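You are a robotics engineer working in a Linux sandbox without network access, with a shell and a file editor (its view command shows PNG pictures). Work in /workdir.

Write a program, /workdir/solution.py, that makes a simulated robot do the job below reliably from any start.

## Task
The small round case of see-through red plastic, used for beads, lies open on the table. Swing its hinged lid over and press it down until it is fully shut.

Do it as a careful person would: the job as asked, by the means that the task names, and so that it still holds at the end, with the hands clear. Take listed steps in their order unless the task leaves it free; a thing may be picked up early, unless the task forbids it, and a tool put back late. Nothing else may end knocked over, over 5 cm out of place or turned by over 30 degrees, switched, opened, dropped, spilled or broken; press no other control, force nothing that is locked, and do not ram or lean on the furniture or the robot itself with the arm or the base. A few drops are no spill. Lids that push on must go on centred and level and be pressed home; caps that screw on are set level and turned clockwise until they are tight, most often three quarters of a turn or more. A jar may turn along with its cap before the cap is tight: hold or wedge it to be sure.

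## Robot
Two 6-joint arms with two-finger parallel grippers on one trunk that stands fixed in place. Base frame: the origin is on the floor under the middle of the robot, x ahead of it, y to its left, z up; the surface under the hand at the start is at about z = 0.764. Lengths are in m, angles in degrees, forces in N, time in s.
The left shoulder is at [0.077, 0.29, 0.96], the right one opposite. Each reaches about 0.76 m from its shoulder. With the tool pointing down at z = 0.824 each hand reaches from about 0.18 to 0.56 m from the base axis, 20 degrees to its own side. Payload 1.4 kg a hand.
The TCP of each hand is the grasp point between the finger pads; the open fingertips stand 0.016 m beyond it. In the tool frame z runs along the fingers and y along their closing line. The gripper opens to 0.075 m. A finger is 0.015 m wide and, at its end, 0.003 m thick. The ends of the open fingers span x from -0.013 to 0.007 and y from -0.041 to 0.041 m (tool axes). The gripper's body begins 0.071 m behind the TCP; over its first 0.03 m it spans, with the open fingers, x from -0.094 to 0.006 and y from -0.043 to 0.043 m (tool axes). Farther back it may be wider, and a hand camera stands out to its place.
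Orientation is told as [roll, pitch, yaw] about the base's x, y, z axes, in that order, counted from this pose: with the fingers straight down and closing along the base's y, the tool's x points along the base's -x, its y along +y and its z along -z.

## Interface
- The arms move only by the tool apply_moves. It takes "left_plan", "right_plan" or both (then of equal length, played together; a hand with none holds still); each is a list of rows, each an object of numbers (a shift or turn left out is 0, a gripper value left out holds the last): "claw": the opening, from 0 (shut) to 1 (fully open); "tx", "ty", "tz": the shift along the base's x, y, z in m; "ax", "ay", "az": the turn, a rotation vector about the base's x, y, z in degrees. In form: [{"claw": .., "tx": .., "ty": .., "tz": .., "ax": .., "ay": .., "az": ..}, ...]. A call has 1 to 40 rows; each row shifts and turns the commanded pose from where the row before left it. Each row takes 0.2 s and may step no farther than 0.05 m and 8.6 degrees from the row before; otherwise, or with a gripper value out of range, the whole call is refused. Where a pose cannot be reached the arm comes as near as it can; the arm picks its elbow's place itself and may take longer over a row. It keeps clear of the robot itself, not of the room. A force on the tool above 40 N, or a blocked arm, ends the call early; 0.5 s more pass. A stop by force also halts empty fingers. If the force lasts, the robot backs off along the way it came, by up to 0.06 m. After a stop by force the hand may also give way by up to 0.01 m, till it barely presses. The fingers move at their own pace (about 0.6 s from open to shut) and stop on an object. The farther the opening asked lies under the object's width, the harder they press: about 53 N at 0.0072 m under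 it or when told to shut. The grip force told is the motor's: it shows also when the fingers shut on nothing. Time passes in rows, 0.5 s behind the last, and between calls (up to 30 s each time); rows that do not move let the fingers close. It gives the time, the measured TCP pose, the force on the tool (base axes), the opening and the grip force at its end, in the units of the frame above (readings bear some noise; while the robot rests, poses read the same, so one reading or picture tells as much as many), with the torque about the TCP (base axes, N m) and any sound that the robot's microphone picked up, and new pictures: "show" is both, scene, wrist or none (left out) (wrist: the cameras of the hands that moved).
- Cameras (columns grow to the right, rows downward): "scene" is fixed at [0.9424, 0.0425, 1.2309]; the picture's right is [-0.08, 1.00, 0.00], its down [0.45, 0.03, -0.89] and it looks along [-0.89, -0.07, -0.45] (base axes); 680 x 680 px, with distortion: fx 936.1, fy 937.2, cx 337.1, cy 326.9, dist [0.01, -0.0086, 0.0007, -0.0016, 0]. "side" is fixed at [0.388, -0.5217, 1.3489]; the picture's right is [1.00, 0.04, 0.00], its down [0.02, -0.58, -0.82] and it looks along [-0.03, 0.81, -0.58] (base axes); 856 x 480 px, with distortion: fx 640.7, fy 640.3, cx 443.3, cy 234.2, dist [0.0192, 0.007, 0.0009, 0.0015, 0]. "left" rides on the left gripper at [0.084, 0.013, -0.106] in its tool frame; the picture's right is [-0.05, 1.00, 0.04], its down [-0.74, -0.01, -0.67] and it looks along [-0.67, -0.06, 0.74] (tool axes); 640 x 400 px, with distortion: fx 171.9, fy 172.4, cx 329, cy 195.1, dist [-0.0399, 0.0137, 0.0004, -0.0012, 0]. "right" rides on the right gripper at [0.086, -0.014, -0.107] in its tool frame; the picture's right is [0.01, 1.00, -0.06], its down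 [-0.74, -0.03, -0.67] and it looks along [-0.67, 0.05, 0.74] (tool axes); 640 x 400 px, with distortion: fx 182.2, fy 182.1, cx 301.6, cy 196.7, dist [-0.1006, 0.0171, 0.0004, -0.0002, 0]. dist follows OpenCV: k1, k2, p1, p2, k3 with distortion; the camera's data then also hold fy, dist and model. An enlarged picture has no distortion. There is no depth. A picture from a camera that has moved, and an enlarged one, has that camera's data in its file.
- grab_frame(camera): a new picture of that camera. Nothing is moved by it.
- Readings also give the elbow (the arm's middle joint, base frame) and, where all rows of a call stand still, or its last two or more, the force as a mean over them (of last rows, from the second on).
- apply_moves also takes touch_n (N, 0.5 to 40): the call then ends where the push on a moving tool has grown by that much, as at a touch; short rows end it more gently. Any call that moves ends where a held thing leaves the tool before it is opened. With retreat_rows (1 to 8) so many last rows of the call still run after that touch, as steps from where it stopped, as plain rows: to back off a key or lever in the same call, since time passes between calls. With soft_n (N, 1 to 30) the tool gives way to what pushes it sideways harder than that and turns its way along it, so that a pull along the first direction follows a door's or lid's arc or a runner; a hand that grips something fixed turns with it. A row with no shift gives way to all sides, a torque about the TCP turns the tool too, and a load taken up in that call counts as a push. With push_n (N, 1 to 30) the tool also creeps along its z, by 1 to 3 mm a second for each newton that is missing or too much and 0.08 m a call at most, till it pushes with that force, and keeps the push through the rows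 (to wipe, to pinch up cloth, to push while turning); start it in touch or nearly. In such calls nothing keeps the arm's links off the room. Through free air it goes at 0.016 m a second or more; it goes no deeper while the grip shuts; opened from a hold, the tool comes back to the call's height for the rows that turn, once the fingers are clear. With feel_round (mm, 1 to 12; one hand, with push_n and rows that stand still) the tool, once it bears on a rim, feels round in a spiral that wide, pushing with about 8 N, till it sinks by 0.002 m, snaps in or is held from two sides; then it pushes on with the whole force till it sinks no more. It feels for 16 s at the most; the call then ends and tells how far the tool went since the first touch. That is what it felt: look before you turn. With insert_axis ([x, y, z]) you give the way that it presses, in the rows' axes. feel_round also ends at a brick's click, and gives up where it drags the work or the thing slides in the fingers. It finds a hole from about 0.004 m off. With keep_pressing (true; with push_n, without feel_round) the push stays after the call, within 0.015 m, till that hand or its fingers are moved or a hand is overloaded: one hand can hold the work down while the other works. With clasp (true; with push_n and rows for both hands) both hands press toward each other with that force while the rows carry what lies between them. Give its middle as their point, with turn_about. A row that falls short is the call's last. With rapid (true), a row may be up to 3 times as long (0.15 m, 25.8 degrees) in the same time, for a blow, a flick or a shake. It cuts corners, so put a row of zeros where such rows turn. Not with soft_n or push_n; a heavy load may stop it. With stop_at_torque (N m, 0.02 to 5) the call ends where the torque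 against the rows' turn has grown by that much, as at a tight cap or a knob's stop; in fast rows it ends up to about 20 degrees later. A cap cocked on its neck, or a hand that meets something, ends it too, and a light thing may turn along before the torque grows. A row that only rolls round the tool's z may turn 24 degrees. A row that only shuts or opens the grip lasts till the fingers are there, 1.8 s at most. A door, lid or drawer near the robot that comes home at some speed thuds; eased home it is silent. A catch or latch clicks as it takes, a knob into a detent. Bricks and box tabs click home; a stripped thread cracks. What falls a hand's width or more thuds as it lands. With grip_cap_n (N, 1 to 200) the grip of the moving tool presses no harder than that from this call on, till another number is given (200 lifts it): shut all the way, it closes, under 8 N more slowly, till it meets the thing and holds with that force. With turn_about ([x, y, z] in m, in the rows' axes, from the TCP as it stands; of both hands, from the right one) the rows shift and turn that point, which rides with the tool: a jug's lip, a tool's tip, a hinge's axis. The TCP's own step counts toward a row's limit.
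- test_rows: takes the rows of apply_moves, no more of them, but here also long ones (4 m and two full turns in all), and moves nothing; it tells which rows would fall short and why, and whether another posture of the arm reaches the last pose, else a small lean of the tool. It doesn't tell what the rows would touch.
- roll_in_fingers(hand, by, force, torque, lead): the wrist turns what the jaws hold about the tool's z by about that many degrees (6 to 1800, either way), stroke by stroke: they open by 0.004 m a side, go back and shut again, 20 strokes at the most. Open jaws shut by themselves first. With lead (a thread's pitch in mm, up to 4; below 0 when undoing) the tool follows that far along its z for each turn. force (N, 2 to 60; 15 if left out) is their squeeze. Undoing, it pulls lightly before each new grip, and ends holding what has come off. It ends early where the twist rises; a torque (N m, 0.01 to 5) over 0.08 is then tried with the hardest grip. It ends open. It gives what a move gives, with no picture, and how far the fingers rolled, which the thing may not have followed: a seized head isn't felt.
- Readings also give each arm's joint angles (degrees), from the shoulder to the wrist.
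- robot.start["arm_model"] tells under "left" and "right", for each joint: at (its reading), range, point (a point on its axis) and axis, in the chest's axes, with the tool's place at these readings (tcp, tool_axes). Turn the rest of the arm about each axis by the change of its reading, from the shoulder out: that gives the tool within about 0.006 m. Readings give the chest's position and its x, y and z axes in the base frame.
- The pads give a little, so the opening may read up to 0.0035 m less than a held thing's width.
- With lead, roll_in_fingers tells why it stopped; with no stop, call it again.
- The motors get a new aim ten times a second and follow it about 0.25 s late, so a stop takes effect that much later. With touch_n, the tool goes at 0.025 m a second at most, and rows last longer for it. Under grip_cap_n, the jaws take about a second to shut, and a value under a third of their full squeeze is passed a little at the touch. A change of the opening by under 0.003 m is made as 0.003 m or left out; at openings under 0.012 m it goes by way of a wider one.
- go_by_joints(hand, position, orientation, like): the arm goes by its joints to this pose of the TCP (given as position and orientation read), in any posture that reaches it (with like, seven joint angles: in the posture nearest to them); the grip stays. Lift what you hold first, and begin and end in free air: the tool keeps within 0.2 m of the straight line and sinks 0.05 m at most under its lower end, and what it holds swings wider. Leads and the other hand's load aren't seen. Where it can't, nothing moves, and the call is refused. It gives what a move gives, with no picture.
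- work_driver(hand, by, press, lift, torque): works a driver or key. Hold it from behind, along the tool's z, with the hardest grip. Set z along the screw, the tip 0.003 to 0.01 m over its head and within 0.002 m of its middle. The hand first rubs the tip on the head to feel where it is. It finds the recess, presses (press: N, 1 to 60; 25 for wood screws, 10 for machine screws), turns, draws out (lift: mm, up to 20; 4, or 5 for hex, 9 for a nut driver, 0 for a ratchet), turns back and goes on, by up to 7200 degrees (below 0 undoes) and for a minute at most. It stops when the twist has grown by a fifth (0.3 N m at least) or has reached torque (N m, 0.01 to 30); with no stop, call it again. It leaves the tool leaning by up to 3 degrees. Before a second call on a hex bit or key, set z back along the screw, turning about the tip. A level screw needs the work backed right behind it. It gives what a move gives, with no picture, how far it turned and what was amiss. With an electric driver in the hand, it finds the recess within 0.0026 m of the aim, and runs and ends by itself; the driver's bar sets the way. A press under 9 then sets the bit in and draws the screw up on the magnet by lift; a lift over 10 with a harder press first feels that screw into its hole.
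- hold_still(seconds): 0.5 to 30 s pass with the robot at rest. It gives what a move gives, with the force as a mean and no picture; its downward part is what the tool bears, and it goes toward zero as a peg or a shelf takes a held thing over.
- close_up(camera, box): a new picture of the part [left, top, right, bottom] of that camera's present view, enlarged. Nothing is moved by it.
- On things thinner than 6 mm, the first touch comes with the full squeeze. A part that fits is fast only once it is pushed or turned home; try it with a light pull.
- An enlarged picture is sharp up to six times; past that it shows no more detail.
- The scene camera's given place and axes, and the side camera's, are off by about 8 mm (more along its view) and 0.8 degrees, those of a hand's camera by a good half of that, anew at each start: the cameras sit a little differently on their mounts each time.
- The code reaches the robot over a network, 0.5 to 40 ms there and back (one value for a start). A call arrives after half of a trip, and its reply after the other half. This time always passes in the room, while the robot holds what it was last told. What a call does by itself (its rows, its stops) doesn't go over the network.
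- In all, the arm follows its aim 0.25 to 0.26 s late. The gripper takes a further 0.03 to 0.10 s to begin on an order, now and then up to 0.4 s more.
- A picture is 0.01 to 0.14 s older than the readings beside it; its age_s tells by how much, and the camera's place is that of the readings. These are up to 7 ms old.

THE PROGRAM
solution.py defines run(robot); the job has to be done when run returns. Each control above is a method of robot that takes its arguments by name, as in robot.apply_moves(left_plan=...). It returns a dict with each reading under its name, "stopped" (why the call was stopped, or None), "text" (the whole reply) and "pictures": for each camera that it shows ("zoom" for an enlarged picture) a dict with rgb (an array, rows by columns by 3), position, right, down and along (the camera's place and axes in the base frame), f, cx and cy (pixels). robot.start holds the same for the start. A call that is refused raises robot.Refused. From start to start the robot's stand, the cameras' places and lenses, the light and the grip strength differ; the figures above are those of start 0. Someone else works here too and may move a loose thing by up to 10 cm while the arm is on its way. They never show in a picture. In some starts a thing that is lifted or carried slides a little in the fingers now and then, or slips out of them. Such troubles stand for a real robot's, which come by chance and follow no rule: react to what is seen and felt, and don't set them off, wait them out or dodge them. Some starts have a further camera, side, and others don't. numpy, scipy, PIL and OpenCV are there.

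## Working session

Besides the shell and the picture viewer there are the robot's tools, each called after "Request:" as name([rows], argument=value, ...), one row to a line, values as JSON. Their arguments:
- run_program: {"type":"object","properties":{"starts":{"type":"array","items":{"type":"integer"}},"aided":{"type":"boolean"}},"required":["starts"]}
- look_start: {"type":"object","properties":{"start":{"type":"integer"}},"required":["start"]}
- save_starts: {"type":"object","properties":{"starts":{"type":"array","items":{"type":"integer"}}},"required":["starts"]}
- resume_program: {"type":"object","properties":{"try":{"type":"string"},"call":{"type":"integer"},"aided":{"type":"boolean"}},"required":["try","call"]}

Start 0 reads:
t: 0.0
left_position: [0.3073, 0.128, 1.0075]
left_orientation: [-0.5, 0.0, -0.2]
left_force: [-0.7, 0.4, -0.3]
left_moment: [-0.02, 0.01, -0.01]
left_finger_gap: 0.075
left_finger_force: 0.1
left_joint angles: [30.4, 14.7, 0.0, 81.6, 83.4, 89.6, 30.2]
left_elbow: [0.1349, 0.256, 1.2151]
right_position: [0.298, -0.1494, 0.9846]
right_orientation: [0.1, -0.1, 0.2]
right_force: [-0.2, -0.3, 0.1]
right_moment: [0.04, -0.06, -0.01]
right_finger_gap: 0.075
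right_finger_force: 0.1
right_joint angles: [28.1, 10.2, 0.0, 92.4, 77.2, 89.9, 27.9]
right_elbow: [0.1189, -0.2689, 1.2198]
chest position: [-0.0, -0.0, 0.9601]
chest axes: [[1.0, -0.0005, 0.0], [0.0005, 1.0, 0.0], [0.0, 0.0, 1.0]]
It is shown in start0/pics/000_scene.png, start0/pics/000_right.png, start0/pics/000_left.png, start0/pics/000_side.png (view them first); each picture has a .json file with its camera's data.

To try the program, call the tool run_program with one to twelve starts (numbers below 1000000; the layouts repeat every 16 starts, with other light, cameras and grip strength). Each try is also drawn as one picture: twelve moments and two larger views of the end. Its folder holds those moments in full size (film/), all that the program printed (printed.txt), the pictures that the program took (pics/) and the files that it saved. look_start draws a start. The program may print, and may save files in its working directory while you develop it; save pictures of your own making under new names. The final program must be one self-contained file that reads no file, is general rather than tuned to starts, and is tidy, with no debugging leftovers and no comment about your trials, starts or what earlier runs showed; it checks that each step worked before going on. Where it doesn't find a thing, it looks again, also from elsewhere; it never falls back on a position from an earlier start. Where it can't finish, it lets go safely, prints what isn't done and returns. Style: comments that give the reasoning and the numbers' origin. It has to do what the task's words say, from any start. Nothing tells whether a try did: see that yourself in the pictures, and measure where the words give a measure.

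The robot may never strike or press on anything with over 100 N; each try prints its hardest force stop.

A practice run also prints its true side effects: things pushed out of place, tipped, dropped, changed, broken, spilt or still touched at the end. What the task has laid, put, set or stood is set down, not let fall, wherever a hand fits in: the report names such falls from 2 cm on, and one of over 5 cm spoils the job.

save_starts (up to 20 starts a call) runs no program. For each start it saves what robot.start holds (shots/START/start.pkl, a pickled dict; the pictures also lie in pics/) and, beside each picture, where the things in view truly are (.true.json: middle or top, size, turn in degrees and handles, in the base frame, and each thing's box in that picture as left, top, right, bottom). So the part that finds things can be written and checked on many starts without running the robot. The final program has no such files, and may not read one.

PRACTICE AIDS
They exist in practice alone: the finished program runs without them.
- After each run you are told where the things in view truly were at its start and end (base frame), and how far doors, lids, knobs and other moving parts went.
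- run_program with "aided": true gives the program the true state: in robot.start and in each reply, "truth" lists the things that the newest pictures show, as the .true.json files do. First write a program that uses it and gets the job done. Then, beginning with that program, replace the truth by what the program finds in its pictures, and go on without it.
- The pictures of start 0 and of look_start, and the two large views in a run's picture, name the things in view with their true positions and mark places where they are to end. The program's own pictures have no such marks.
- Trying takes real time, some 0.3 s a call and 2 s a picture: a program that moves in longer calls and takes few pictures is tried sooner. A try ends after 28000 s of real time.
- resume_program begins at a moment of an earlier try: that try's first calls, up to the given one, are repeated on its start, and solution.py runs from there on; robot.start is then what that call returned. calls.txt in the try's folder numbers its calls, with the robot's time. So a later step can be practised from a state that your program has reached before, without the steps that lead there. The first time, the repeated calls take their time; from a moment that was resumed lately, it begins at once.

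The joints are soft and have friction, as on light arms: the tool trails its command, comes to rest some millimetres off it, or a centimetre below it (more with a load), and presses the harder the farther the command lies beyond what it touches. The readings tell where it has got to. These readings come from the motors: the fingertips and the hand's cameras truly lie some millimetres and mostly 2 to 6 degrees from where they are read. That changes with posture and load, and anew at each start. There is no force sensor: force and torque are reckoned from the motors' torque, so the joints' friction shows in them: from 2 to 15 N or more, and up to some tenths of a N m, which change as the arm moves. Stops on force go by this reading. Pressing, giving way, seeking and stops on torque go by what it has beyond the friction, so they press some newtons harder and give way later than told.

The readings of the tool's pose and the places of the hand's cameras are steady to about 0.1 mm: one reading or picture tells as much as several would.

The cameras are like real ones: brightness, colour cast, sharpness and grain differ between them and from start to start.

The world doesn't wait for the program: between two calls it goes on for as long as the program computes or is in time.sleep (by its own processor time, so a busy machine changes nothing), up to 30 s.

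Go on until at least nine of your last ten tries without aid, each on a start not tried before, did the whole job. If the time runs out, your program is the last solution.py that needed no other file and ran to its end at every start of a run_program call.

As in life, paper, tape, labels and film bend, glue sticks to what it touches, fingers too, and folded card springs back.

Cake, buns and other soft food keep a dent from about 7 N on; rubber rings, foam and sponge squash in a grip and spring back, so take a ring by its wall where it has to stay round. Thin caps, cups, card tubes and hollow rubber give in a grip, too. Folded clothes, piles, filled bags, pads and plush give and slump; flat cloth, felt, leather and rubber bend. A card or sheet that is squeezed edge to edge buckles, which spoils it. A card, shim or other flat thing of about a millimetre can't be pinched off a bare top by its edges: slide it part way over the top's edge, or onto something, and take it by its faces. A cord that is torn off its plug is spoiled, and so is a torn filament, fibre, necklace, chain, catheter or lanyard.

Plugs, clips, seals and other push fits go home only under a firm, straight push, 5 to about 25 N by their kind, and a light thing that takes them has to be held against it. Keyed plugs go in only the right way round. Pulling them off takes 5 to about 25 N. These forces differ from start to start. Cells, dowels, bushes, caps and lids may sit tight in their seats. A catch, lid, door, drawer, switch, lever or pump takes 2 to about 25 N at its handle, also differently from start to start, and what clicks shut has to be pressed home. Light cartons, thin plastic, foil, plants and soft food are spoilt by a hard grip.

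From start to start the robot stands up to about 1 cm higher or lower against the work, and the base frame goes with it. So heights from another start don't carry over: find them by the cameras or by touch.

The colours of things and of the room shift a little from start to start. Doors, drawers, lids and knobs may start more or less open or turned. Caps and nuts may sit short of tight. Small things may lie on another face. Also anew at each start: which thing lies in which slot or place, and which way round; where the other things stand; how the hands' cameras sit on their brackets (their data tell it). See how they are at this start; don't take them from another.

```bash
cd /workdir; ls -laR . | head -60; cat start0/pics/*.json; nproc; free -g; python3 -c "import cv2, scipy, numpy; print(cv2.__version__, scipy.__version__, numpy.__version__)"; python3 --version
```

```text
.:
total 16
drwxr-xr-x  4 agent agent 4096 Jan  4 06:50 .
drwxr-xr-x 22 root  root  4096 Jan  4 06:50 ..
drwxr-xr-x  2 agent agent 4096 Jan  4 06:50 pics
drwxr-xr-x  3 agent agent 4096 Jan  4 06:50 start0

./pics:
total 8
drwxr-xr-x 2 agent agent 4096 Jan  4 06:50 .
drwxr-xr-x 4 agent agent 4096 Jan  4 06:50 ..

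./start0:
total 12
drwxr-xr-x 3 agent agent 4096 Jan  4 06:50 .
drwxr-xr-x 4 agent agent 4096 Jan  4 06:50 ..
drwxr-xr-x 2 agent agent 4096 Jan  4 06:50 pics

./start0/pics:
total 1720
drwxr-xr-x 2 agent agent   4096 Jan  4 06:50 .
drwxr-xr-x 3 agent agent   4096 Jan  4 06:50 ..
-rw-r--r-- 1 agent agent    279 Jan  1  1970 000_left.json
-rw-r--r-- 1 agent agent 366322 Jan  1  1970 000_left.png
-rw-r--r-- 1 agent agent    279 Jan  1  1970 000_right.json
-rw-r--r-- 1 agent agent 368144 Jan  1  1970 000_right.png
-rw-r--r-- 1 agent agent    274 Jan  1  1970 000_scene.json
-rw-r--r-- 1 agent agent 525032 Jan  1  1970 000_scene.png
-rw-r--r-- 1 agent agent    270 Jan  1  1970 000_side.json
-rw-r--r-- 1 agent agent 468028 Jan  1  1970 000_side.png
{"position": [0.2242, 0.1441, 1.1133], "right": [0.0485, 0.9979, -0.0436], "down": [0.7377, -0.0064, 0.6751], "along": [0.6734, -0.0649, -0.7364], "f": 171.9, "cx": 329.0, "cy": 195.1, "fy": 172.4, "dist": [-0.0399, 0.0137, 0.0004, -0.0012, 0], "model": "radial", "age_s": 0.029}{"position": [0.2121, -0.1641, 1.0903], "right": [-0.0146, 0.9981, 0.0601], "down": [0.7418, -0.0295, 0.6701], "along": [0.6705, 0.0543, -0.7399], "f": 182.2, "cx": 301.6, "cy": 196.7, "fy": 182.1, "dist": [-0.1006, 0.0171, 0.0004, -0.0002, 0], "model": "radial", "age_s": 0.044}{"position": [0.9424, 0.0425, 1.2309], "right": [-0.076, 0.9971, 0.0], "down": [0.4485, 0.0342, -0.8931], "along": [-0.8905, -0.0679, -0.4498], "f": 936.1, "cx": 337.1, "cy": 326.9, "fy": 937.2, "dist": [0.01, -0.0086, 0.0007, -0.0016, 0], "model": "radial", "age_s": 0.105}{"position": [0.388, -0.5217, 1.3489], "right": [0.9993, 0.0376, 0.0], "down": [0.0218, -0.5782, -0.8156], "along": [-0.0307, 0.815, -0.5787], "f": 640.7, "cx": 443.3, "cy": 234.2, "fy": 640.3, "dist": [0.0192, 0.007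, 0.0009, 0.0015, 0], "model": "radial", "age_s": 0.1}2
               total        used        free      shared  buff/cache   available
Mem:               3           0           3           0           0           3
Swap:              0           0           0
4.12.0 1.16.1 2.3.5
Python 3.13.15
```

View /workdir/start0/pics/000_scene.png

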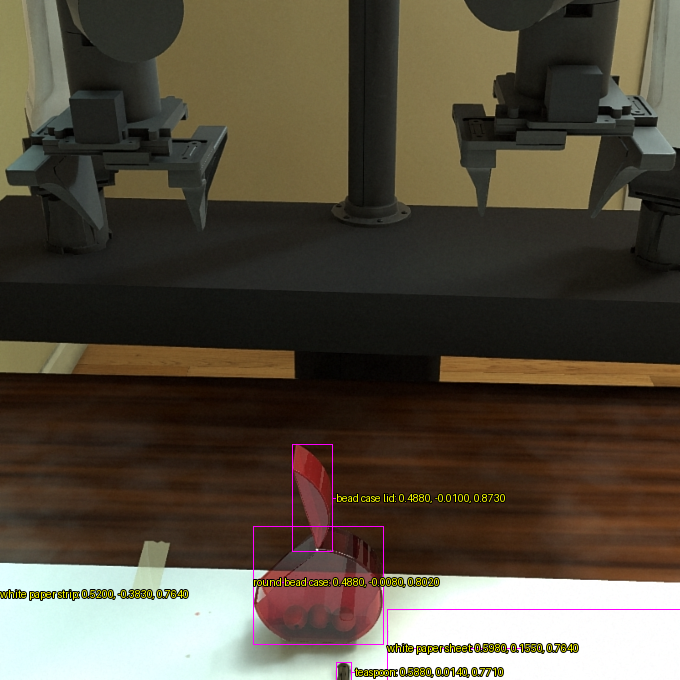

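View /workdir/start0/pics/000_side.png

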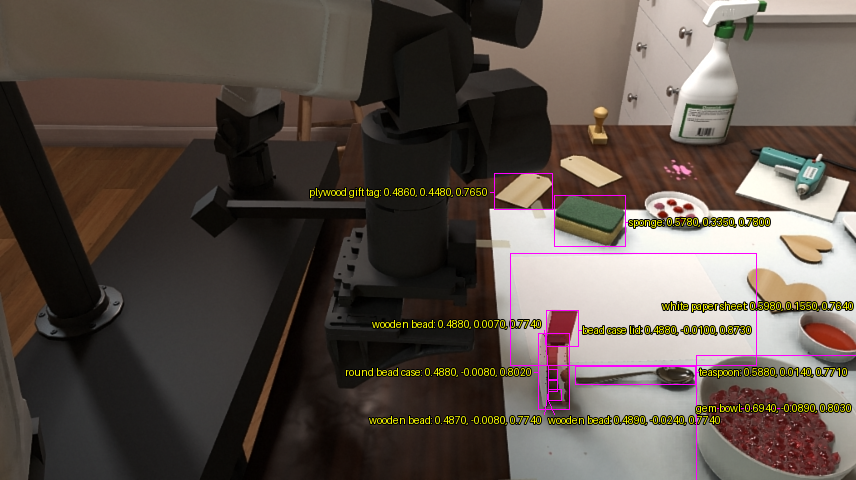

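View /workdir/start0/pics/000_left.png

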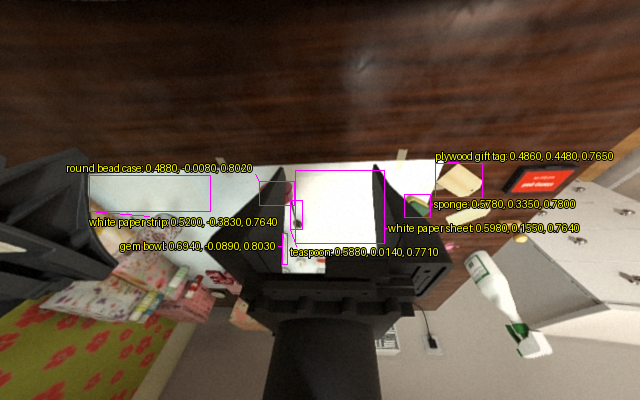

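View /workdir/start0/pics/000_right.png

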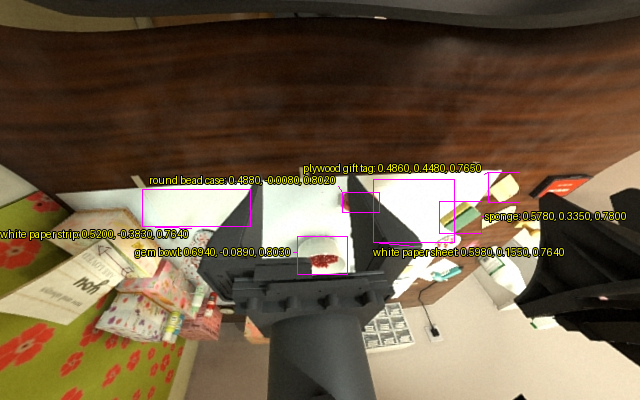

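Request:
save_starts(starts=[0,1,2,3,4,5,6,7,8,9,10,11,12,13,14,15])

```text
shots/0: start.pkl, pics/000_scene.true.json, pics/000_right.true.json, pics/000_left.true.json, pics/000_side.true.json
shots/1: start.pkl, pics/000_scene.true.json, pics/000_right.true.json, pics/000_left.true.json, pics/000_side.true.json
shots/2: start.pkl, pics/000_scene.true.json, pics/000_right.true.json, pics/000_left.true.json, pics/000_side.true.json
shots/3: start.pkl, pics/000_scene.true.json, pics/000_right.true.json, pics/000_left.true.json, pics/000_side.true.json
shots/4: start.pkl, pics/000_scene.true.json, pics/000_right.true.json, pics/000_left.true.json, pics/000_side.true.json
shots/5: start.pkl, pics/000_scene.true.json, pics/000_right.true.json, pics/000_left.true.json, pics/000_side.true.json
shots/6: start.pkl, pics/000_scene.true.json, pics/000_right.true.json, pics/000_left.true.json, pics/000_side.true.json
shots/7: start.pkl, pics/000_scene.true.json, pics/000_right.true.json, pics/000_left.true.json, pics/000_side.true.json
shots/8: start.pkl, pics/000_scene.true.json, pics/000_right.true.json, pics/000_left.true.json, pics/000_side.true.json
shots/9: start.pkl, pics/000_scene.true.json, pics/000_right.true.json, pics/000_left.true.json, pics/000_side.true.json
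shots/10: start.pkl, pics/000_scene.true.json, pics/000_right.true.json, pics/000_left.true.json, pics/000_side.true.json
shots/11: start.pkl, pics/000_scene.true.json, pics/000_right.true.json, pics/000_left.true.json, pics/000_side.true.json
shots/12: start.pkl, pics/000_scene.true.json, pics/000_right.true.json, pics/000_left.true.json, pics/000_side.true.json
shots/13: start.pkl, pics/000_scene.true.json, pics/000_right.true.json, pics/000_left.true.json, pics/000_side.true.json
shots/14: start.pkl, pics/000_scene.true.json, pics/000_right.true.json, pics/000_left.true.json, pics/000_side.true.json
shots/15: start.pkl, pics/000_scene.true.json, pics/000_right.true.json, pics/000_left.true.json, pics/000_side.true.json
```

```bash
cd /workdir; ls -R shots | head -50
```

```text
shots:
0
1
10
11
12
13
14
15
2
3
4
5
6
7
8
9

shots/0:
pics
start.pkl

shots/0/pics:
000_left.json
000_left.png
000_left.true.json
000_right.json
000_right.png
000_right.true.json
000_scene.json
000_scene.png
000_scene.true.json
000_side.json
000_side.png
000_side.true.json

shots/1:
pics
start.pkl

shots/1/pics:
000_left.json
000_left.png
000_left.true.json
000_right.json
000_right.png
000_right.true.json
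000_scene.json
000_scene.png
000_scene.true.json
```

```bash
cd /workdir; cat shots/0/pics/000_side.true.json; echo; python3 -c "
import pickle,json
d=pickle.load(open('shots/0/start.pkl','rb'))
for k,v in d.items():
    if k=='pictures':
        for c,p in v.items(): print(c,{a:(b if a!='rgb' else b.shape) for a,b in p.items()})
    else: print(k,repr(v))
for s in range(16):
    t=json.load(open(f'shots/{s}/pics/000_scene.true.json'))
    t2=json.load(open(f'shots/{s}/pics/000_side.true.json'))
    print(s)
    for x in (t if isinstance(t,list) else t.get('things',t)):
        if 'case' in str(x): print('  ',x)
"
```

```text
{"time_s": 0.0, "things": [{"name": "bead case lid", "centre": [0.488, -0.01, 0.873], "moves": "turns", "axis": [-1.0, -0.03, 0.0], "pivot": [0.488, -0.008, 0.842], "now": 125.0, "shut_open": [0.0, 130.0], "box": [546, 310, 578, 346]}, {"name": "round bead case", "centre": [0.488, -0.008, 0.802], "size": [0.083, 0.024, 0.078], "yaw": -88.0, "tilt": 0, "foot_top_z": [0.764, 0.841], "box": [538, 333, 569, 409]}, {"name": "wooden bead", "centre": [0.489, -0.024, 0.774], "size": [0.016, 0.016, 0.016], "yaw": -78.0, "tilt": 90, "foot_top_z": [0.764, 0.785], "box": [548, 389, 561, 400]}, {"name": "wooden bead", "centre": [0.487, -0.008, 0.774], "size": [0.016, 0.016, 0.016], "yaw": -78.0, "tilt": 78, "foot_top_z": [0.763, 0.785], "box": [548, 379, 557, 391]}, {"name": "wooden bead", "centre": [0.488, 0.007, 0.774], "size": [0.016, 0.016, 0.016], "yaw": -80.0, "tilt": 72, "foot_top_z": [0.764, 0.785], "box": [548, 369, 557, 380]}, {"name": "white paper sheet", "centre": [0.598, 0.155, 0.764], "corners": [[0.746, 0.059, 0.764], [0.728, 0.274, 0.764], [0.45, 0.251, 0.764], [0.468, 0.036, 0.764]], "top_z": 0.764, "own_corners": [[0.45, 0.251, 0.764], [0.468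, 0.036, 0.764], [0.746, 0.059, 0.764], [0.728, 0.274, 0.764]], "lies_open": 1.0, "box": [510, 253, 756, 365]}, {"name": "white paper strip", "centre": [0.52, -0.383, 0.764], "corners": [[0.588, -0.248, 0.764], [0.463, -0.243, 0.764], [0.452, -0.518, 0.764], [0.577, -0.523, 0.764]], "top_z": 0.764, "own_corners": [[0.463, -0.243, 0.764], [0.452, -0.518, 0.764], [0.577, -0.523, 0.764], [0.588, -0.248, 0.764]], "lies_open": 1.0}, {"name": "teaspoon", "centre": [0.588, 0.014, 0.771], "size": [0.14, 0.029, 0.014], "yaw": 4.0, "tilt": 0, "foot_top_z": [0.764, 0.778], "handles": [[0.568, 0.013, 0.77]], "box": [575, 366, 695, 384]}, {"name": "sponge", "centre": [0.578, 0.335, 0.78], "corners": [[0.631, 0.339, 0.767], [0.554, 0.383, 0.767], [0.524, 0.331, 0.767], [0.601, 0.286, 0.78]], "top_z": 0.795, "box": [554, 195, 625, 246]}, {"name": "plywood gift tag", "centre": [0.486, 0.448, 0.765], "size": [0.11, 0.062, 0.003], "yaw": -121.0, "tilt": 0, "foot_top_z": [0.764, 0.767], "box": [494, 173, 552, 209]}, {"name": "gem bowl", "centre": [0.694, -0.089, 0.803], "size": [0.148, 0.144, 0.079], "yaw": -113.0, "tilt": 0, "foot_top_z": [0.764, 0.842], "box": [696, 355, 867, 485]}]}
stopped None
text 't: 0.0\nleft_position: [0.3073, 0.128, 1.0075]\nleft_orientation: [-0.5, 0.0, -0.2]\nleft_force: [-0.7, 0.4, -0.3]\nleft_moment: [-0.02, 0.01, -0.01]\nleft_finger_gap: 0.075\nleft_finger_force: 0.1\nleft_joint angles: [30.4, 14.7, 0.0, 81.6, 83.4, 89.6, 30.2]\nleft_elbow: [0.1349, 0.256, 1.2151]\nright_position: [0.298, -0.1494, 0.9846]\nright_orientation: [0.1, -0.1, 0.2]\nright_force: [-0.2, -0.3, 0.1]\nright_moment: [0.04, -0.06, -0.01]\nright_finger_gap: 0.075\nright_finger_force: 0.1\nright_joint angles: [28.1, 10.2, 0.0, 92.4, 77.2, 89.9, 27.9]\nright_elbow: [0.1189, -0.2689, 1.2198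]\nchest position: [-0.0, -0.0, 0.9601]\nchest axes: [[1.0, -0.0005, 0.0], [0.0005, 1.0, 0.0], [0.0, 0.0, 1.0]]'
t 0.0
left_position [0.3073, 0.128, 1.0075]
left_orientation [-0.5, 0.0, -0.2]
left_force [-0.7, 0.4, -0.3]
left_moment [-0.02, 0.01, -0.01]
left_finger_gap 0.075
left_finger_force 0.1
left_joint angles [30.4, 14.7, 0.0, 81.6, 83.4, 89.6, 30.2]
left_elbow [0.1349, 0.256, 1.2151]
right_position [0.298, -0.1494, 0.9846]
right_orientation [0.1, -0.1, 0.2]
right_force [-0.2, -0.3, 0.1]
right_moment [0.04, -0.06, -0.01]
right_finger_gap 0.075
right_finger_force 0.1
right_joint angles [28.1, 10.2, 0.0, 92.4, 77.2, 89.9, 27.9]
right_elbow [0.1189, -0.2689, 1.2198]
chest position [-0.0, -0.0, 0.9601]
chest axes [[1.0, -0.0005, 0.0], [0.0005, 1.0, 0.0], [0.0, 0.0, 1.0]]
scene {'position': array([0.9424, 0.0425, 1.2309]), 'right': array([-0.076 ,  0.9971,  0.    ]), 'down': array([ 0.4485,  0.0342, -0.8931]), 'along': array([-0.8905, -0.0679, -0.4498]), 'f': 936.1, 'cx': 337.1, 'cy': 326.9, 'fy': 937.2, 'dist': array([ 0.01  , -0.0086,  0.0007, -0.0016,  0.    ]), 'model': 'radial', 'age_s': 0.105, 'rgb': (680, 680, 3)}
right {'position': array([ 0.2121, -0.1641,  1.0903]), 'right': array([-0.0146,  0.9981,  0.0601]), 'down': array([ 0.7418, -0.0295,  0.6701]), 'along': array([ 0.6705,  0.0543, -0.7399]), 'f': 182.2, 'cx': 301.6, 'cy': 196.7, 'fy': 182.1, 'dist': array([-0.1006,  0.0171,  0.0004, -0.0002,  0.    ]), 'model': 'radial', 'age_s': 0.044, 'rgb': (400, 640, 3)}
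left {'position': array([0.2242, 0.1441, 1.1133]), 'right': array([ 0.0485,  0.9979, -0.0436]), 'down': array([ 0.7377, -0.0064,  0.6751]), 'along': array([ 0.6734, -0.0649, -0.7364]), 'f': 171.9, 'cx': 329.0, 'cy': 195.1, 'fy': 172.4, 'dist': array([-0.0399,  0.0137,  0.0004, -0.0012,  0.    ]), 'model': 'radial', 'age_s': 0.029, 'rgb': (400, 640, 3)}
side {'position': array([ 0.388 , -0.5217,  1.3489]), 'right': array([0.9993, 0.0376, 0.    ]), 'down': array([ 0.0218, -0.5782, -0.8156]), 'along': array([-0.0307,  0.815 , -0.5787]), 'f': 640.7, 'cx': 443.3, 'cy': 234.2, 'fy': 640.3, 'dist': array([0.0192, 0.007 , 0.0009, 0.0015, 0.    ]), 'model': 'radial', 'age_s': 0.1, 'rgb': (480, 856, 3)}
arm_model {'left': {'at': [30.36, 14.69, 0.0, 81.63, 83.42, 89.63, 30.2], 'range': [[-148.0, 173.0], [-88.0, 118.0], [0.0, 0.0], [2.0, 175.0], [-88.0, 88.0], [2.0, 178.0], [-118.0, 118.0]], 'point': [[0.06, 0.3, -0.0409], [0.0772, 0.2899, 0.0], [0.0772, 0.2899, 0.0], [0.135, 0.256, 0.2554], [0.3508, 0.1296, 0.288], [0.3852, 0.1095, 0.2142], [0.3511, 0.1292, 0.1788]], 'axis': [[0.0, 0.0, -1.0], [0.5055, 0.8628, 0.0], [0.0, 0.0, 0.0], [0.5055, 0.8628, 0.0], [0.5055, 0.8628, 0.0], [0.8628, -0.5055, 0.0046], [-0.0007, 0.0079, 1.0]], 'slides': [False, False, False, False, False, False, False], 'tcp': [0.3072, 0.1283, 0.0477], 'tool_axes': [[-1.0, 0.003, -0.0008], [0.003, 1.0, -0.0079], [0.0007, -0.0079, -1.0]]}, 'right': {'at': [28.1, 10.22, 0.0, 92.4, 77.19, 89.94, 27.89], 'range': [[-148.0, 173.0], [-88.0, 118.0], [0.0, 0.0], [2.0, 175.0], [-88.0, 88.0], [2.0, 178.0], [-118.0, 118.0]], 'point': [[0.06, -0.3, -0.0409], [0.0776, -0.2906, 0.0], [0.0776, -0.2906, 0.0], [0.1189, -0.2685, 0.2598], [0.3414, -0.1497, 0.2649], [0.3765, -0.131, 0.191], [0.3417, -0.1496, 0.1556]], 'axis': [[0.0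, 0.0, 1.0], [-0.4709, 0.8822, 0.0], [0.0, 0.0, 0.0], [-0.4709, 0.8822, 0.0], [-0.4709, 0.8822, 0.0], [-0.8822, -0.4709, -0.0035], [0.0026, 0.0025, -1.0]], 'slides': [False, False, False, False, False, False, False], 'tcp': [0.2981, -0.1494, 0.0245], 'tool_axes': [[-1.0, -0.0036, -0.0026], [-0.0036, 1.0, 0.0025], [0.0026, 0.0025, -1.0]]}}
0
   {'name': 'bead case lid', 'centre': [0.488, -0.01, 0.873], 'moves': 'turns', 'axis': [-1.0, -0.03, 0.0], 'pivot': [0.488, -0.008, 0.842], 'now': 125.0, 'shut_open': [0.0, 130.0], 'box': [292, 444, 332, 551]}
   {'name': 'round bead case', 'centre': [0.488, -0.008, 0.802], 'size': [0.083, 0.024, 0.078], 'yaw': -88.0, 'tilt': 0, 'foot_top_z': [0.764, 0.841], 'box': [253, 526, 383, 644]}
1
   {'name': 'bead case lid', 'centre': [0.541, 0.012, 0.864], 'moves': 'turns', 'axis': [-1.0, -0.02, 0.0], 'pivot': [0.541, 0.01, 0.832], 'now': 130.0, 'shut_open': [0.0, 130.0], 'box': [161, 485, 213, 594]}
   {'name': 'round bead case', 'centre': [0.541, 0.01, 0.793], 'size': [0.083, 0.024, 0.078], 'yaw': -89.0, 'tilt': 0, 'foot_top_z': [0.754, 0.832], 'box': [134, 575, 255, 688]}
2
   {'name': 'bead case lid', 'centre': [0.542, -0.078, 0.863], 'moves': 'turns', 'axis': [-0.99, 0.11, 0.0], 'pivot': [0.543, -0.075, 0.831], 'now': 121.1, 'shut_open': [0.0, 130.0], 'box': [204, 467, 261, 578]}
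   {'name': 'round bead case', 'centre': [0.543, -0.075, 0.792], 'size': [0.083, 0.024, 0.078], 'yaw': -96.0, 'tilt': 0, 'foot_top_z': [0.753, 0.831], 'box': [181, 559, 310, 687]}
3
   {'name': 'bead case lid', 'centre': [0.506, 0.068, 0.875], 'moves': 'turns', 'axis': [-0.99, -0.12, 0.0], 'pivot': [0.506, 0.072, 0.844], 'now': 118.8, 'shut_open': [0.0, 130.0], 'box': [180, 459, 238, 566]}
   {'name': 'round bead case', 'centre': [0.506, 0.072, 0.805], 'size': [0.083, 0.024, 0.078], 'yaw': -83.0, 'tilt': 0, 'foot_top_z': [0.766, 0.844], 'box': [162, 541, 295, 664]}
4
   {'name': 'bead case lid', 'centre': [0.482, -0.029, 0.869], 'moves': 'turns', 'axis': [-1.0, 0.01, 0.0], 'pivot': [0.482, -0.023, 0.838], 'now': 117.6, 'shut_open': [0.0, 130.0], 'box': [271, 448, 327, 566]}
   {'name': 'round bead case', 'centre': [0.482, -0.023, 0.799], 'size': [0.083, 0.024, 0.078], 'yaw': -90.0, 'tilt': 0, 'foot_top_z': [0.76, 0.838], 'box': [241, 546, 387, 682]}
5
   {'name': 'bead case lid', 'centre': [0.517, -0.011, 0.863], 'moves': 'turns', 'axis': [-1.0, 0.0, 0.0], 'pivot': [0.517, -0.01, 0.831], 'now': 125.0, 'shut_open': [0.0, 130.0], 'box': [350, 471, 388, 585]}
   {'name': 'round bead case', 'centre': [0.517, -0.01, 0.792], 'size': [0.083, 0.024, 0.078], 'yaw': -90.0, 'tilt': 0, 'foot_top_z': [0.753, 0.831], 'box': [304, 567, 443, 689]}
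6
   {'name': 'bead case lid', 'centre': [0.514, -0.025, 0.87], 'moves': 'turns', 'axis': [-0.99, 0.1, 0.0], 'pivot': [0.514, -0.018, 0.839], 'now': 115.0, 'shut_open': [0.0, 130.0], 'box': [375, 487, 426, 603]}
   {'name': 'round bead case', 'centre': [0.514, -0.018, 0.8], 'size': [0.083, 0.024, 0.078], 'yaw': -96.0, 'tilt': 0, 'foot_top_z': [0.761, 0.839], 'box': [342, 584, 490, 707]}
7
   {'name': 'bead case lid', 'centre': [0.52, -0.041, 0.866], 'moves': 'turns', 'axis': [-1.0, 0.08, 0.0], 'pivot': [0.52, -0.04, 0.835], 'now': 125.0, 'shut_open': [0.0, 130.0], 'box': [491, 456, 539, 542]}
   {'name': 'round bead case', 'centre': [0.52, -0.04, 0.795], 'size': [0.083, 0.024, 0.078], 'yaw': -95.0, 'tilt': 0, 'foot_top_z': [0.757, 0.834], 'box': [458, 527, 561, 646]}
8
   {'name': 'bead case lid', 'centre': [0.459, -0.025, 0.872], 'moves': 'turns', 'axis': [-0.99, 0.11, 0.0], 'pivot': [0.459, -0.027, 0.841], 'now': 130.0, 'shut_open': [0.0, 130.0], 'box': [222, 466, 276, 584]}
   {'name': 'round bead case', 'centre': [0.459, -0.027, 0.801], 'size': [0.083, 0.024, 0.078], 'yaw': -96.0, 'tilt': 0, 'foot_top_z': [0.763, 0.84], 'box': [185, 569, 320, 692]}
9
   {'name': 'bead case lid', 'centre': [0.501, 0.043, 0.879], 'moves': 'turns', 'axis': [-1.0, 0.0, 0.0], 'pivot': [0.501, 0.042, 0.847], 'now': 130.0, 'shut_open': [0.0, 130.0], 'box': [162, 489, 215, 597]}
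   {'name': 'round bead case', 'centre': [0.501, 0.042, 0.808], 'size': [0.083, 0.024, 0.078], 'yaw': -90.0, 'tilt': 0, 'foot_top_z': [0.769, 0.847], 'box': [136, 578, 255, 694]}
10
   {'name': 'bead case lid', 'centre': [0.474, -0.049, 0.871], 'moves': 'turns', 'axis': [-1.0, 0.05, 0.0], 'pivot': [0.474, -0.048, 0.839], 'now': 125.0, 'shut_open': [0.0, 130.0], 'box': [238, 483, 290, 600]}
   {'name': 'round bead case', 'centre': [0.474, -0.048, 0.8], 'size': [0.083, 0.024, 0.078], 'yaw': -93.0, 'tilt': 0, 'foot_top_z': [0.761, 0.839], 'box': [202, 579, 342, 683]}
11
   {'name': 'bead case lid', 'centre': [0.52, -0.01, 0.864], 'moves': 'turns', 'axis': [-1.0, 0.03, 0.0], 'pivot': [0.52, -0.004, 0.833], 'now': 116.7, 'shut_open': [0.0, 130.0], 'box': [366, 482, 415, 593]}
   {'name': 'round bead case', 'centre': [0.52, -0.004, 0.794], 'size': [0.083, 0.024, 0.078], 'yaw': -92.0, 'tilt': 0, 'foot_top_z': [0.755, 0.833], 'box': [336, 576, 478, 689]}
12
   {'name': 'bead case lid', 'centre': [0.455, -0.046, 0.866], 'moves': 'turns', 'axis': [-0.99, 0.1, 0.0], 'pivot': [0.456, -0.044, 0.834], 'now': 125.0, 'shut_open': [0.0, 130.0], 'box': [290, 473, 338, 595]}
   {'name': 'round bead case', 'centre': [0.456, -0.044, 0.795], 'size': [0.083, 0.024, 0.078], 'yaw': -96.0, 'tilt': 0, 'foot_top_z': [0.756, 0.834], 'box': [247, 574, 394, 691]}
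13
   {'name': 'bead case lid', 'centre': [0.474, 0.067, 0.877], 'moves': 'turns', 'axis': [-1.0, -0.02, 0.0], 'pivot': [0.474, 0.071, 0.845], 'now': 119.2, 'shut_open': [0.0, 130.0], 'box': [402, 464, 447, 577]}
   {'name': 'round bead case', 'centre': [0.474, 0.071, 0.806], 'size': [0.083, 0.024, 0.078], 'yaw': -89.0, 'tilt': 0, 'foot_top_z': [0.767, 0.845], 'box': [364, 558, 507, 695]}
14
   {'name': 'bead case lid', 'centre': [0.475, -0.027, 0.875], 'moves': 'turns', 'axis': [-1.0, 0.04, 0.0], 'pivot': [0.476, -0.026, 0.843], 'now': 125.0, 'shut_open': [0.0, 130.0], 'box': [299, 476, 344, 583]}
   {'name': 'round bead case', 'centre': [0.476, -0.026, 0.804], 'size': [0.083, 0.024, 0.078], 'yaw': -92.0, 'tilt': 0, 'foot_top_z': [0.765, 0.843], 'box': [262, 558, 394, 679]}
15
   {'name': 'bead case lid', 'centre': [0.512, -0.012, 0.875], 'moves': 'turns', 'axis': [-1.0, 0.03, 0.0], 'pivot': [0.512, -0.014, 0.843], 'now': 130.0, 'shut_open': [0.0, 130.0], 'box': [499, 499, 550, 608]}
   {'name': 'round bead case', 'centre': [0.512, -0.014, 0.804], 'size': [0.083, 0.024, 0.078], 'yaw': -92.0, 'tilt': 0, 'foot_top_z': [0.765, 0.843], 'box': [456, 594, 576, 706]}
```

```bash
cd /workdir; mkdir -p dev; python3 -c "
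from PIL import Image
im=Image.new('RGB',(4*450,4*450))
for s in range(16):
    im.paste(Image.open(f'shots/{s}/pics/000_scene.png').resize((450,450)),((s%4)*450,(s//4)*450))
im.save('dev/m_scene.png')
im=Image.new('RGB',(4*500,4*280))
for s in range(16):
    im.paste(Image.open(f'shots/{s}/pics/000_side.png').resize((500,280)),((s%4)*500,(s//4)*280))
im.save('dev/m_side.png')
"
```

```text
(no output)
```

View /workdir/dev/m_scene.png

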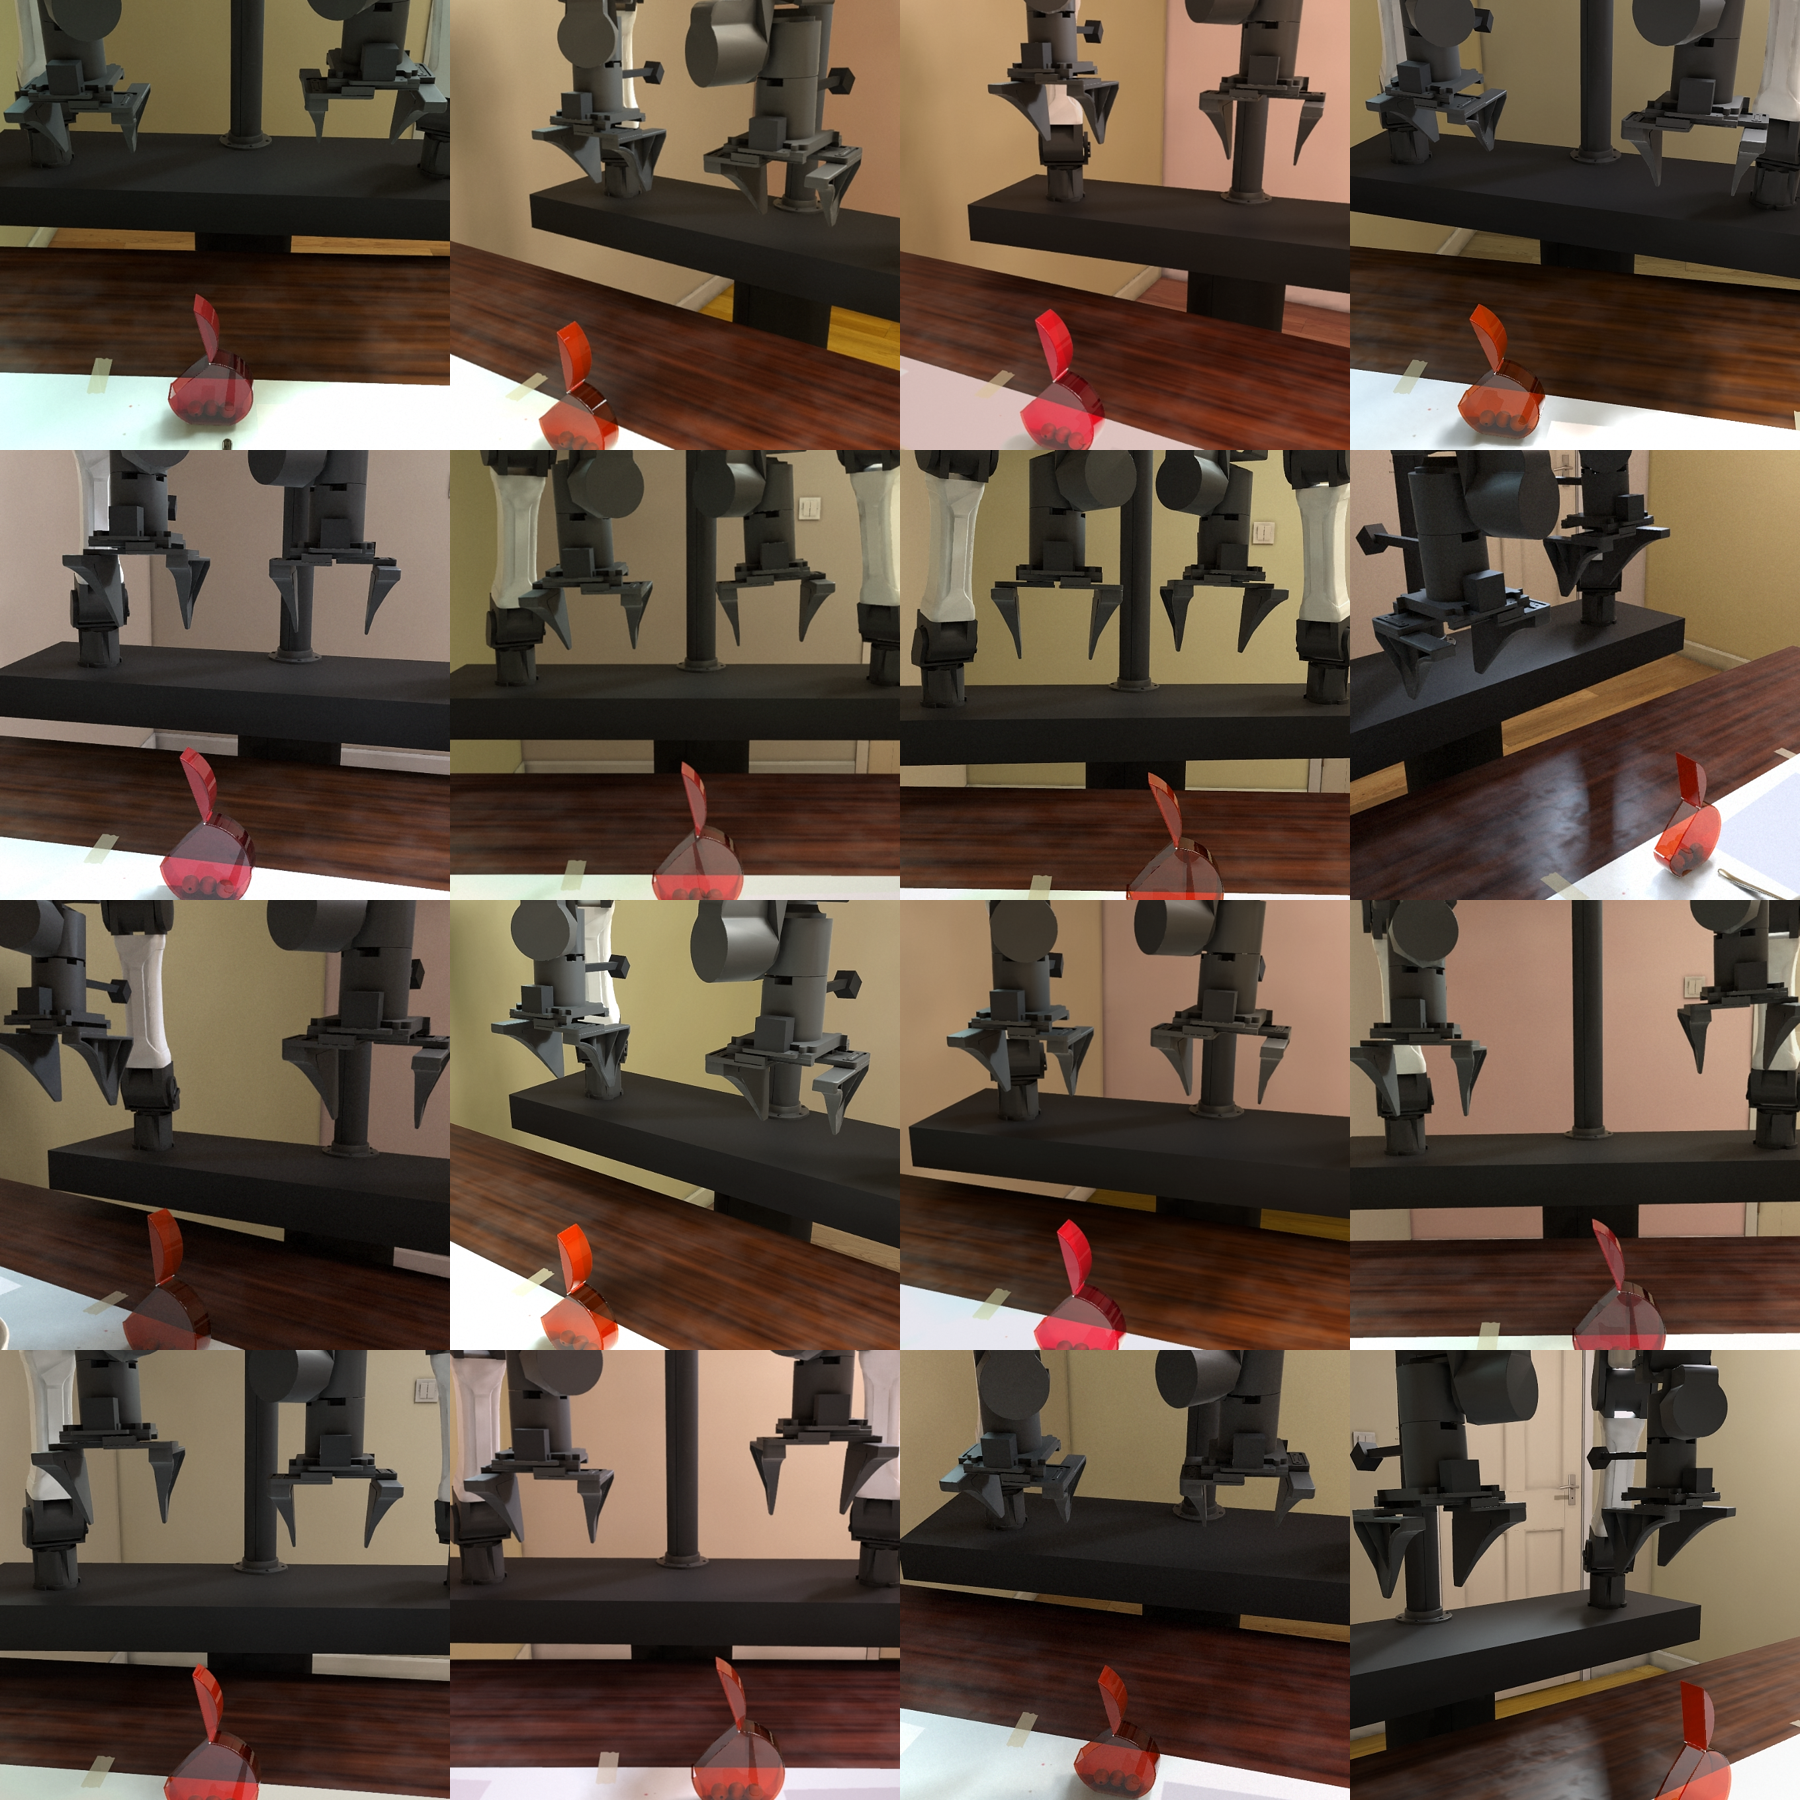

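View /workdir/dev/m_side.png

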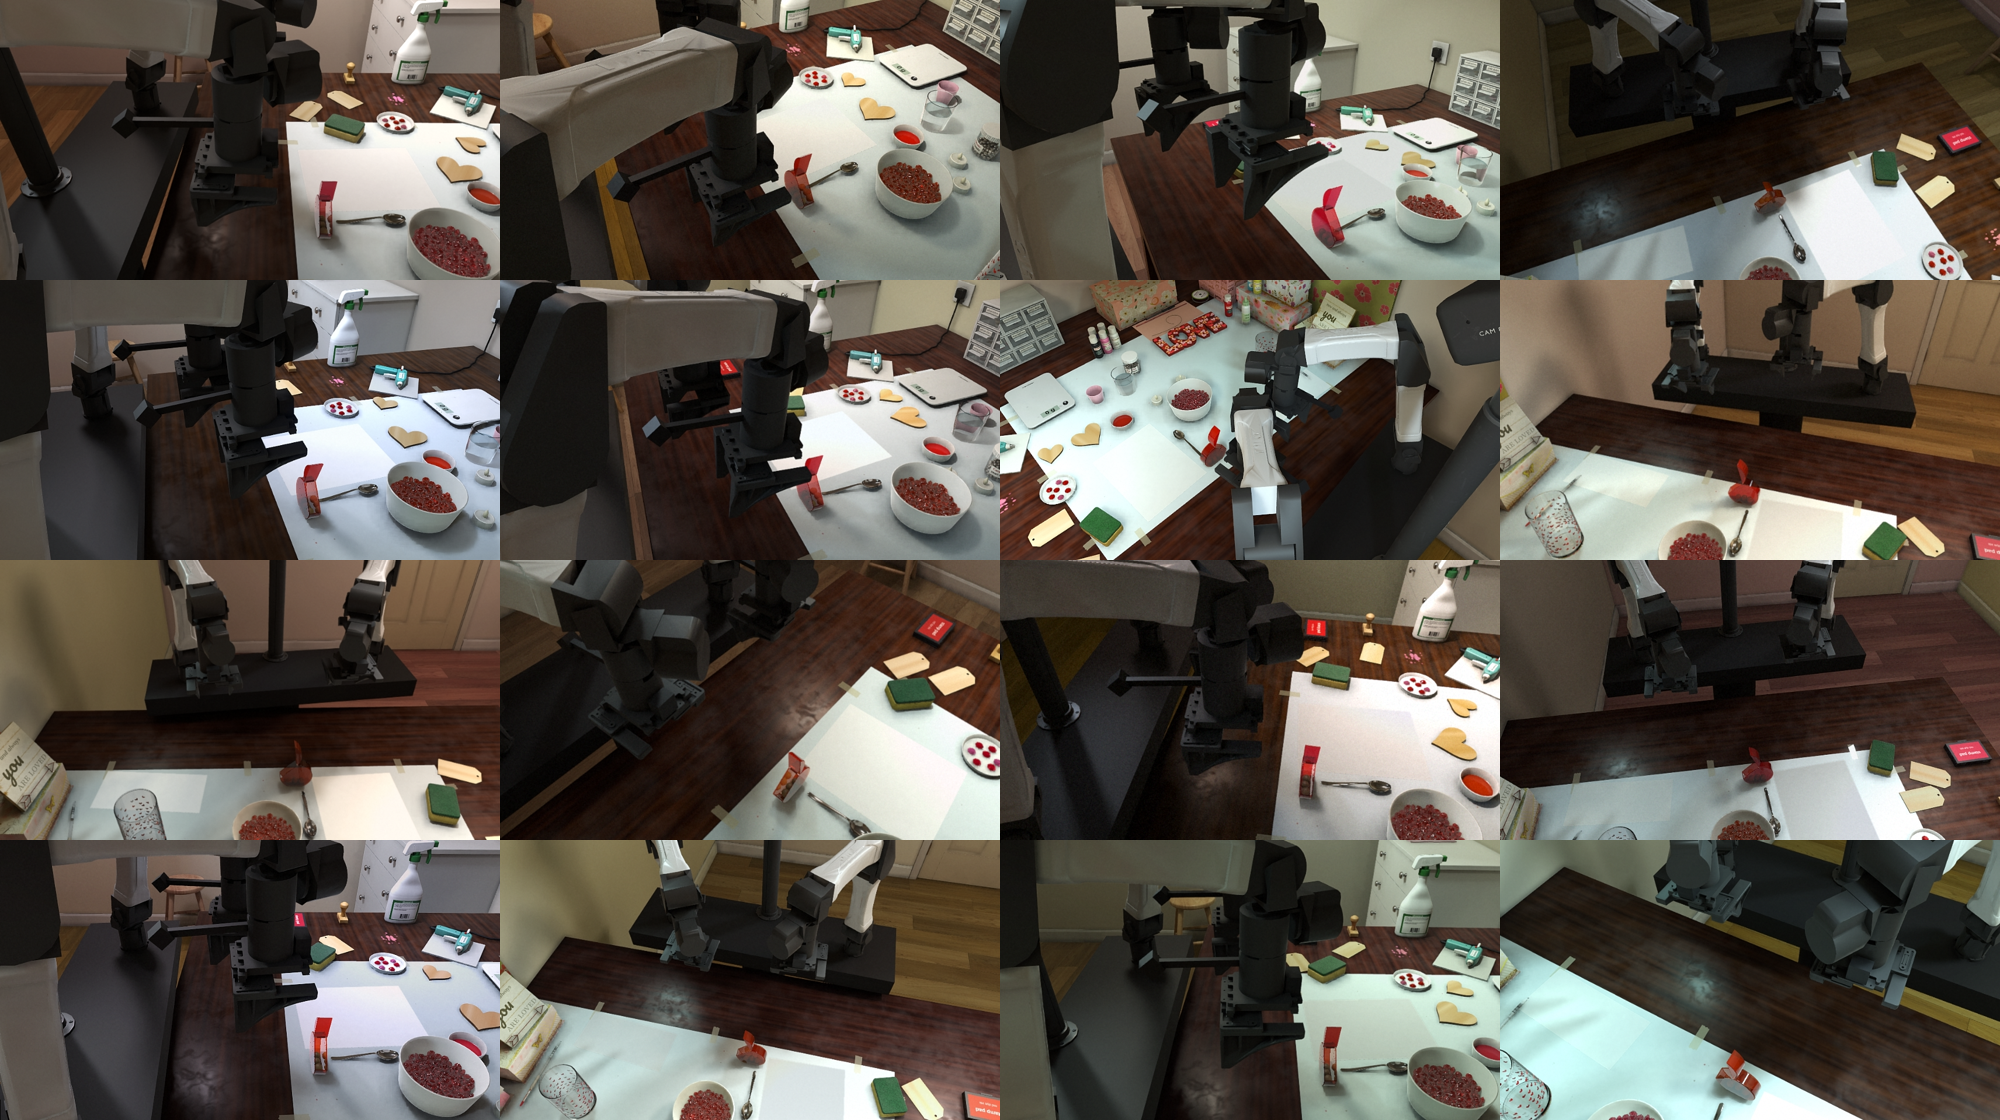

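```bash
cd /workdir; cat > solution.py <<'EOF'
import numpy as np, pickle
def run(robot):
    s=robot.start
    tr={t['name']:t for t in s['truth']} if isinstance(s['truth'],list) else s['truth']
    print(s['truth'])
    c=np.array(tr['round bead case']['centre'])+[0,0,0.025]
    out={}
    for cam in ('scene','side'):
        if cam not in s['pictures']: continue
        p=s['pictures'][cam]
        d=c-p['position']; z=d@p['along']
        u=p['cx']+p['f']*(d@p['right'])/z; v=p['cy']+p['f']*(d@p['down'])/z
        h=0.085*p['f']/z
        H,W=p['rgb'].shape[:2]
        box=[int(max(0,u-h)),int(max(0,v-h)),int(min(W,u+h)),int(min(H,v+h))]
        r=robot.close_up(camera=cam,box=box)
        print(r.keys(), r['text'], box)
        q=r['pictures']['zoom']
        print({k:(v if k!='rgb' else v.shape) for k,v in q.items()})
        out[cam]=q
    pickle.dump(out,open('zoom.pkl','wb'))
    r=robot.test_rows(left_plan=[{'tx':0.2,'ty':-0.1,'tz':-0.2,'az':-90}])
    print(r)
EOF
```

```text
(no output)
```

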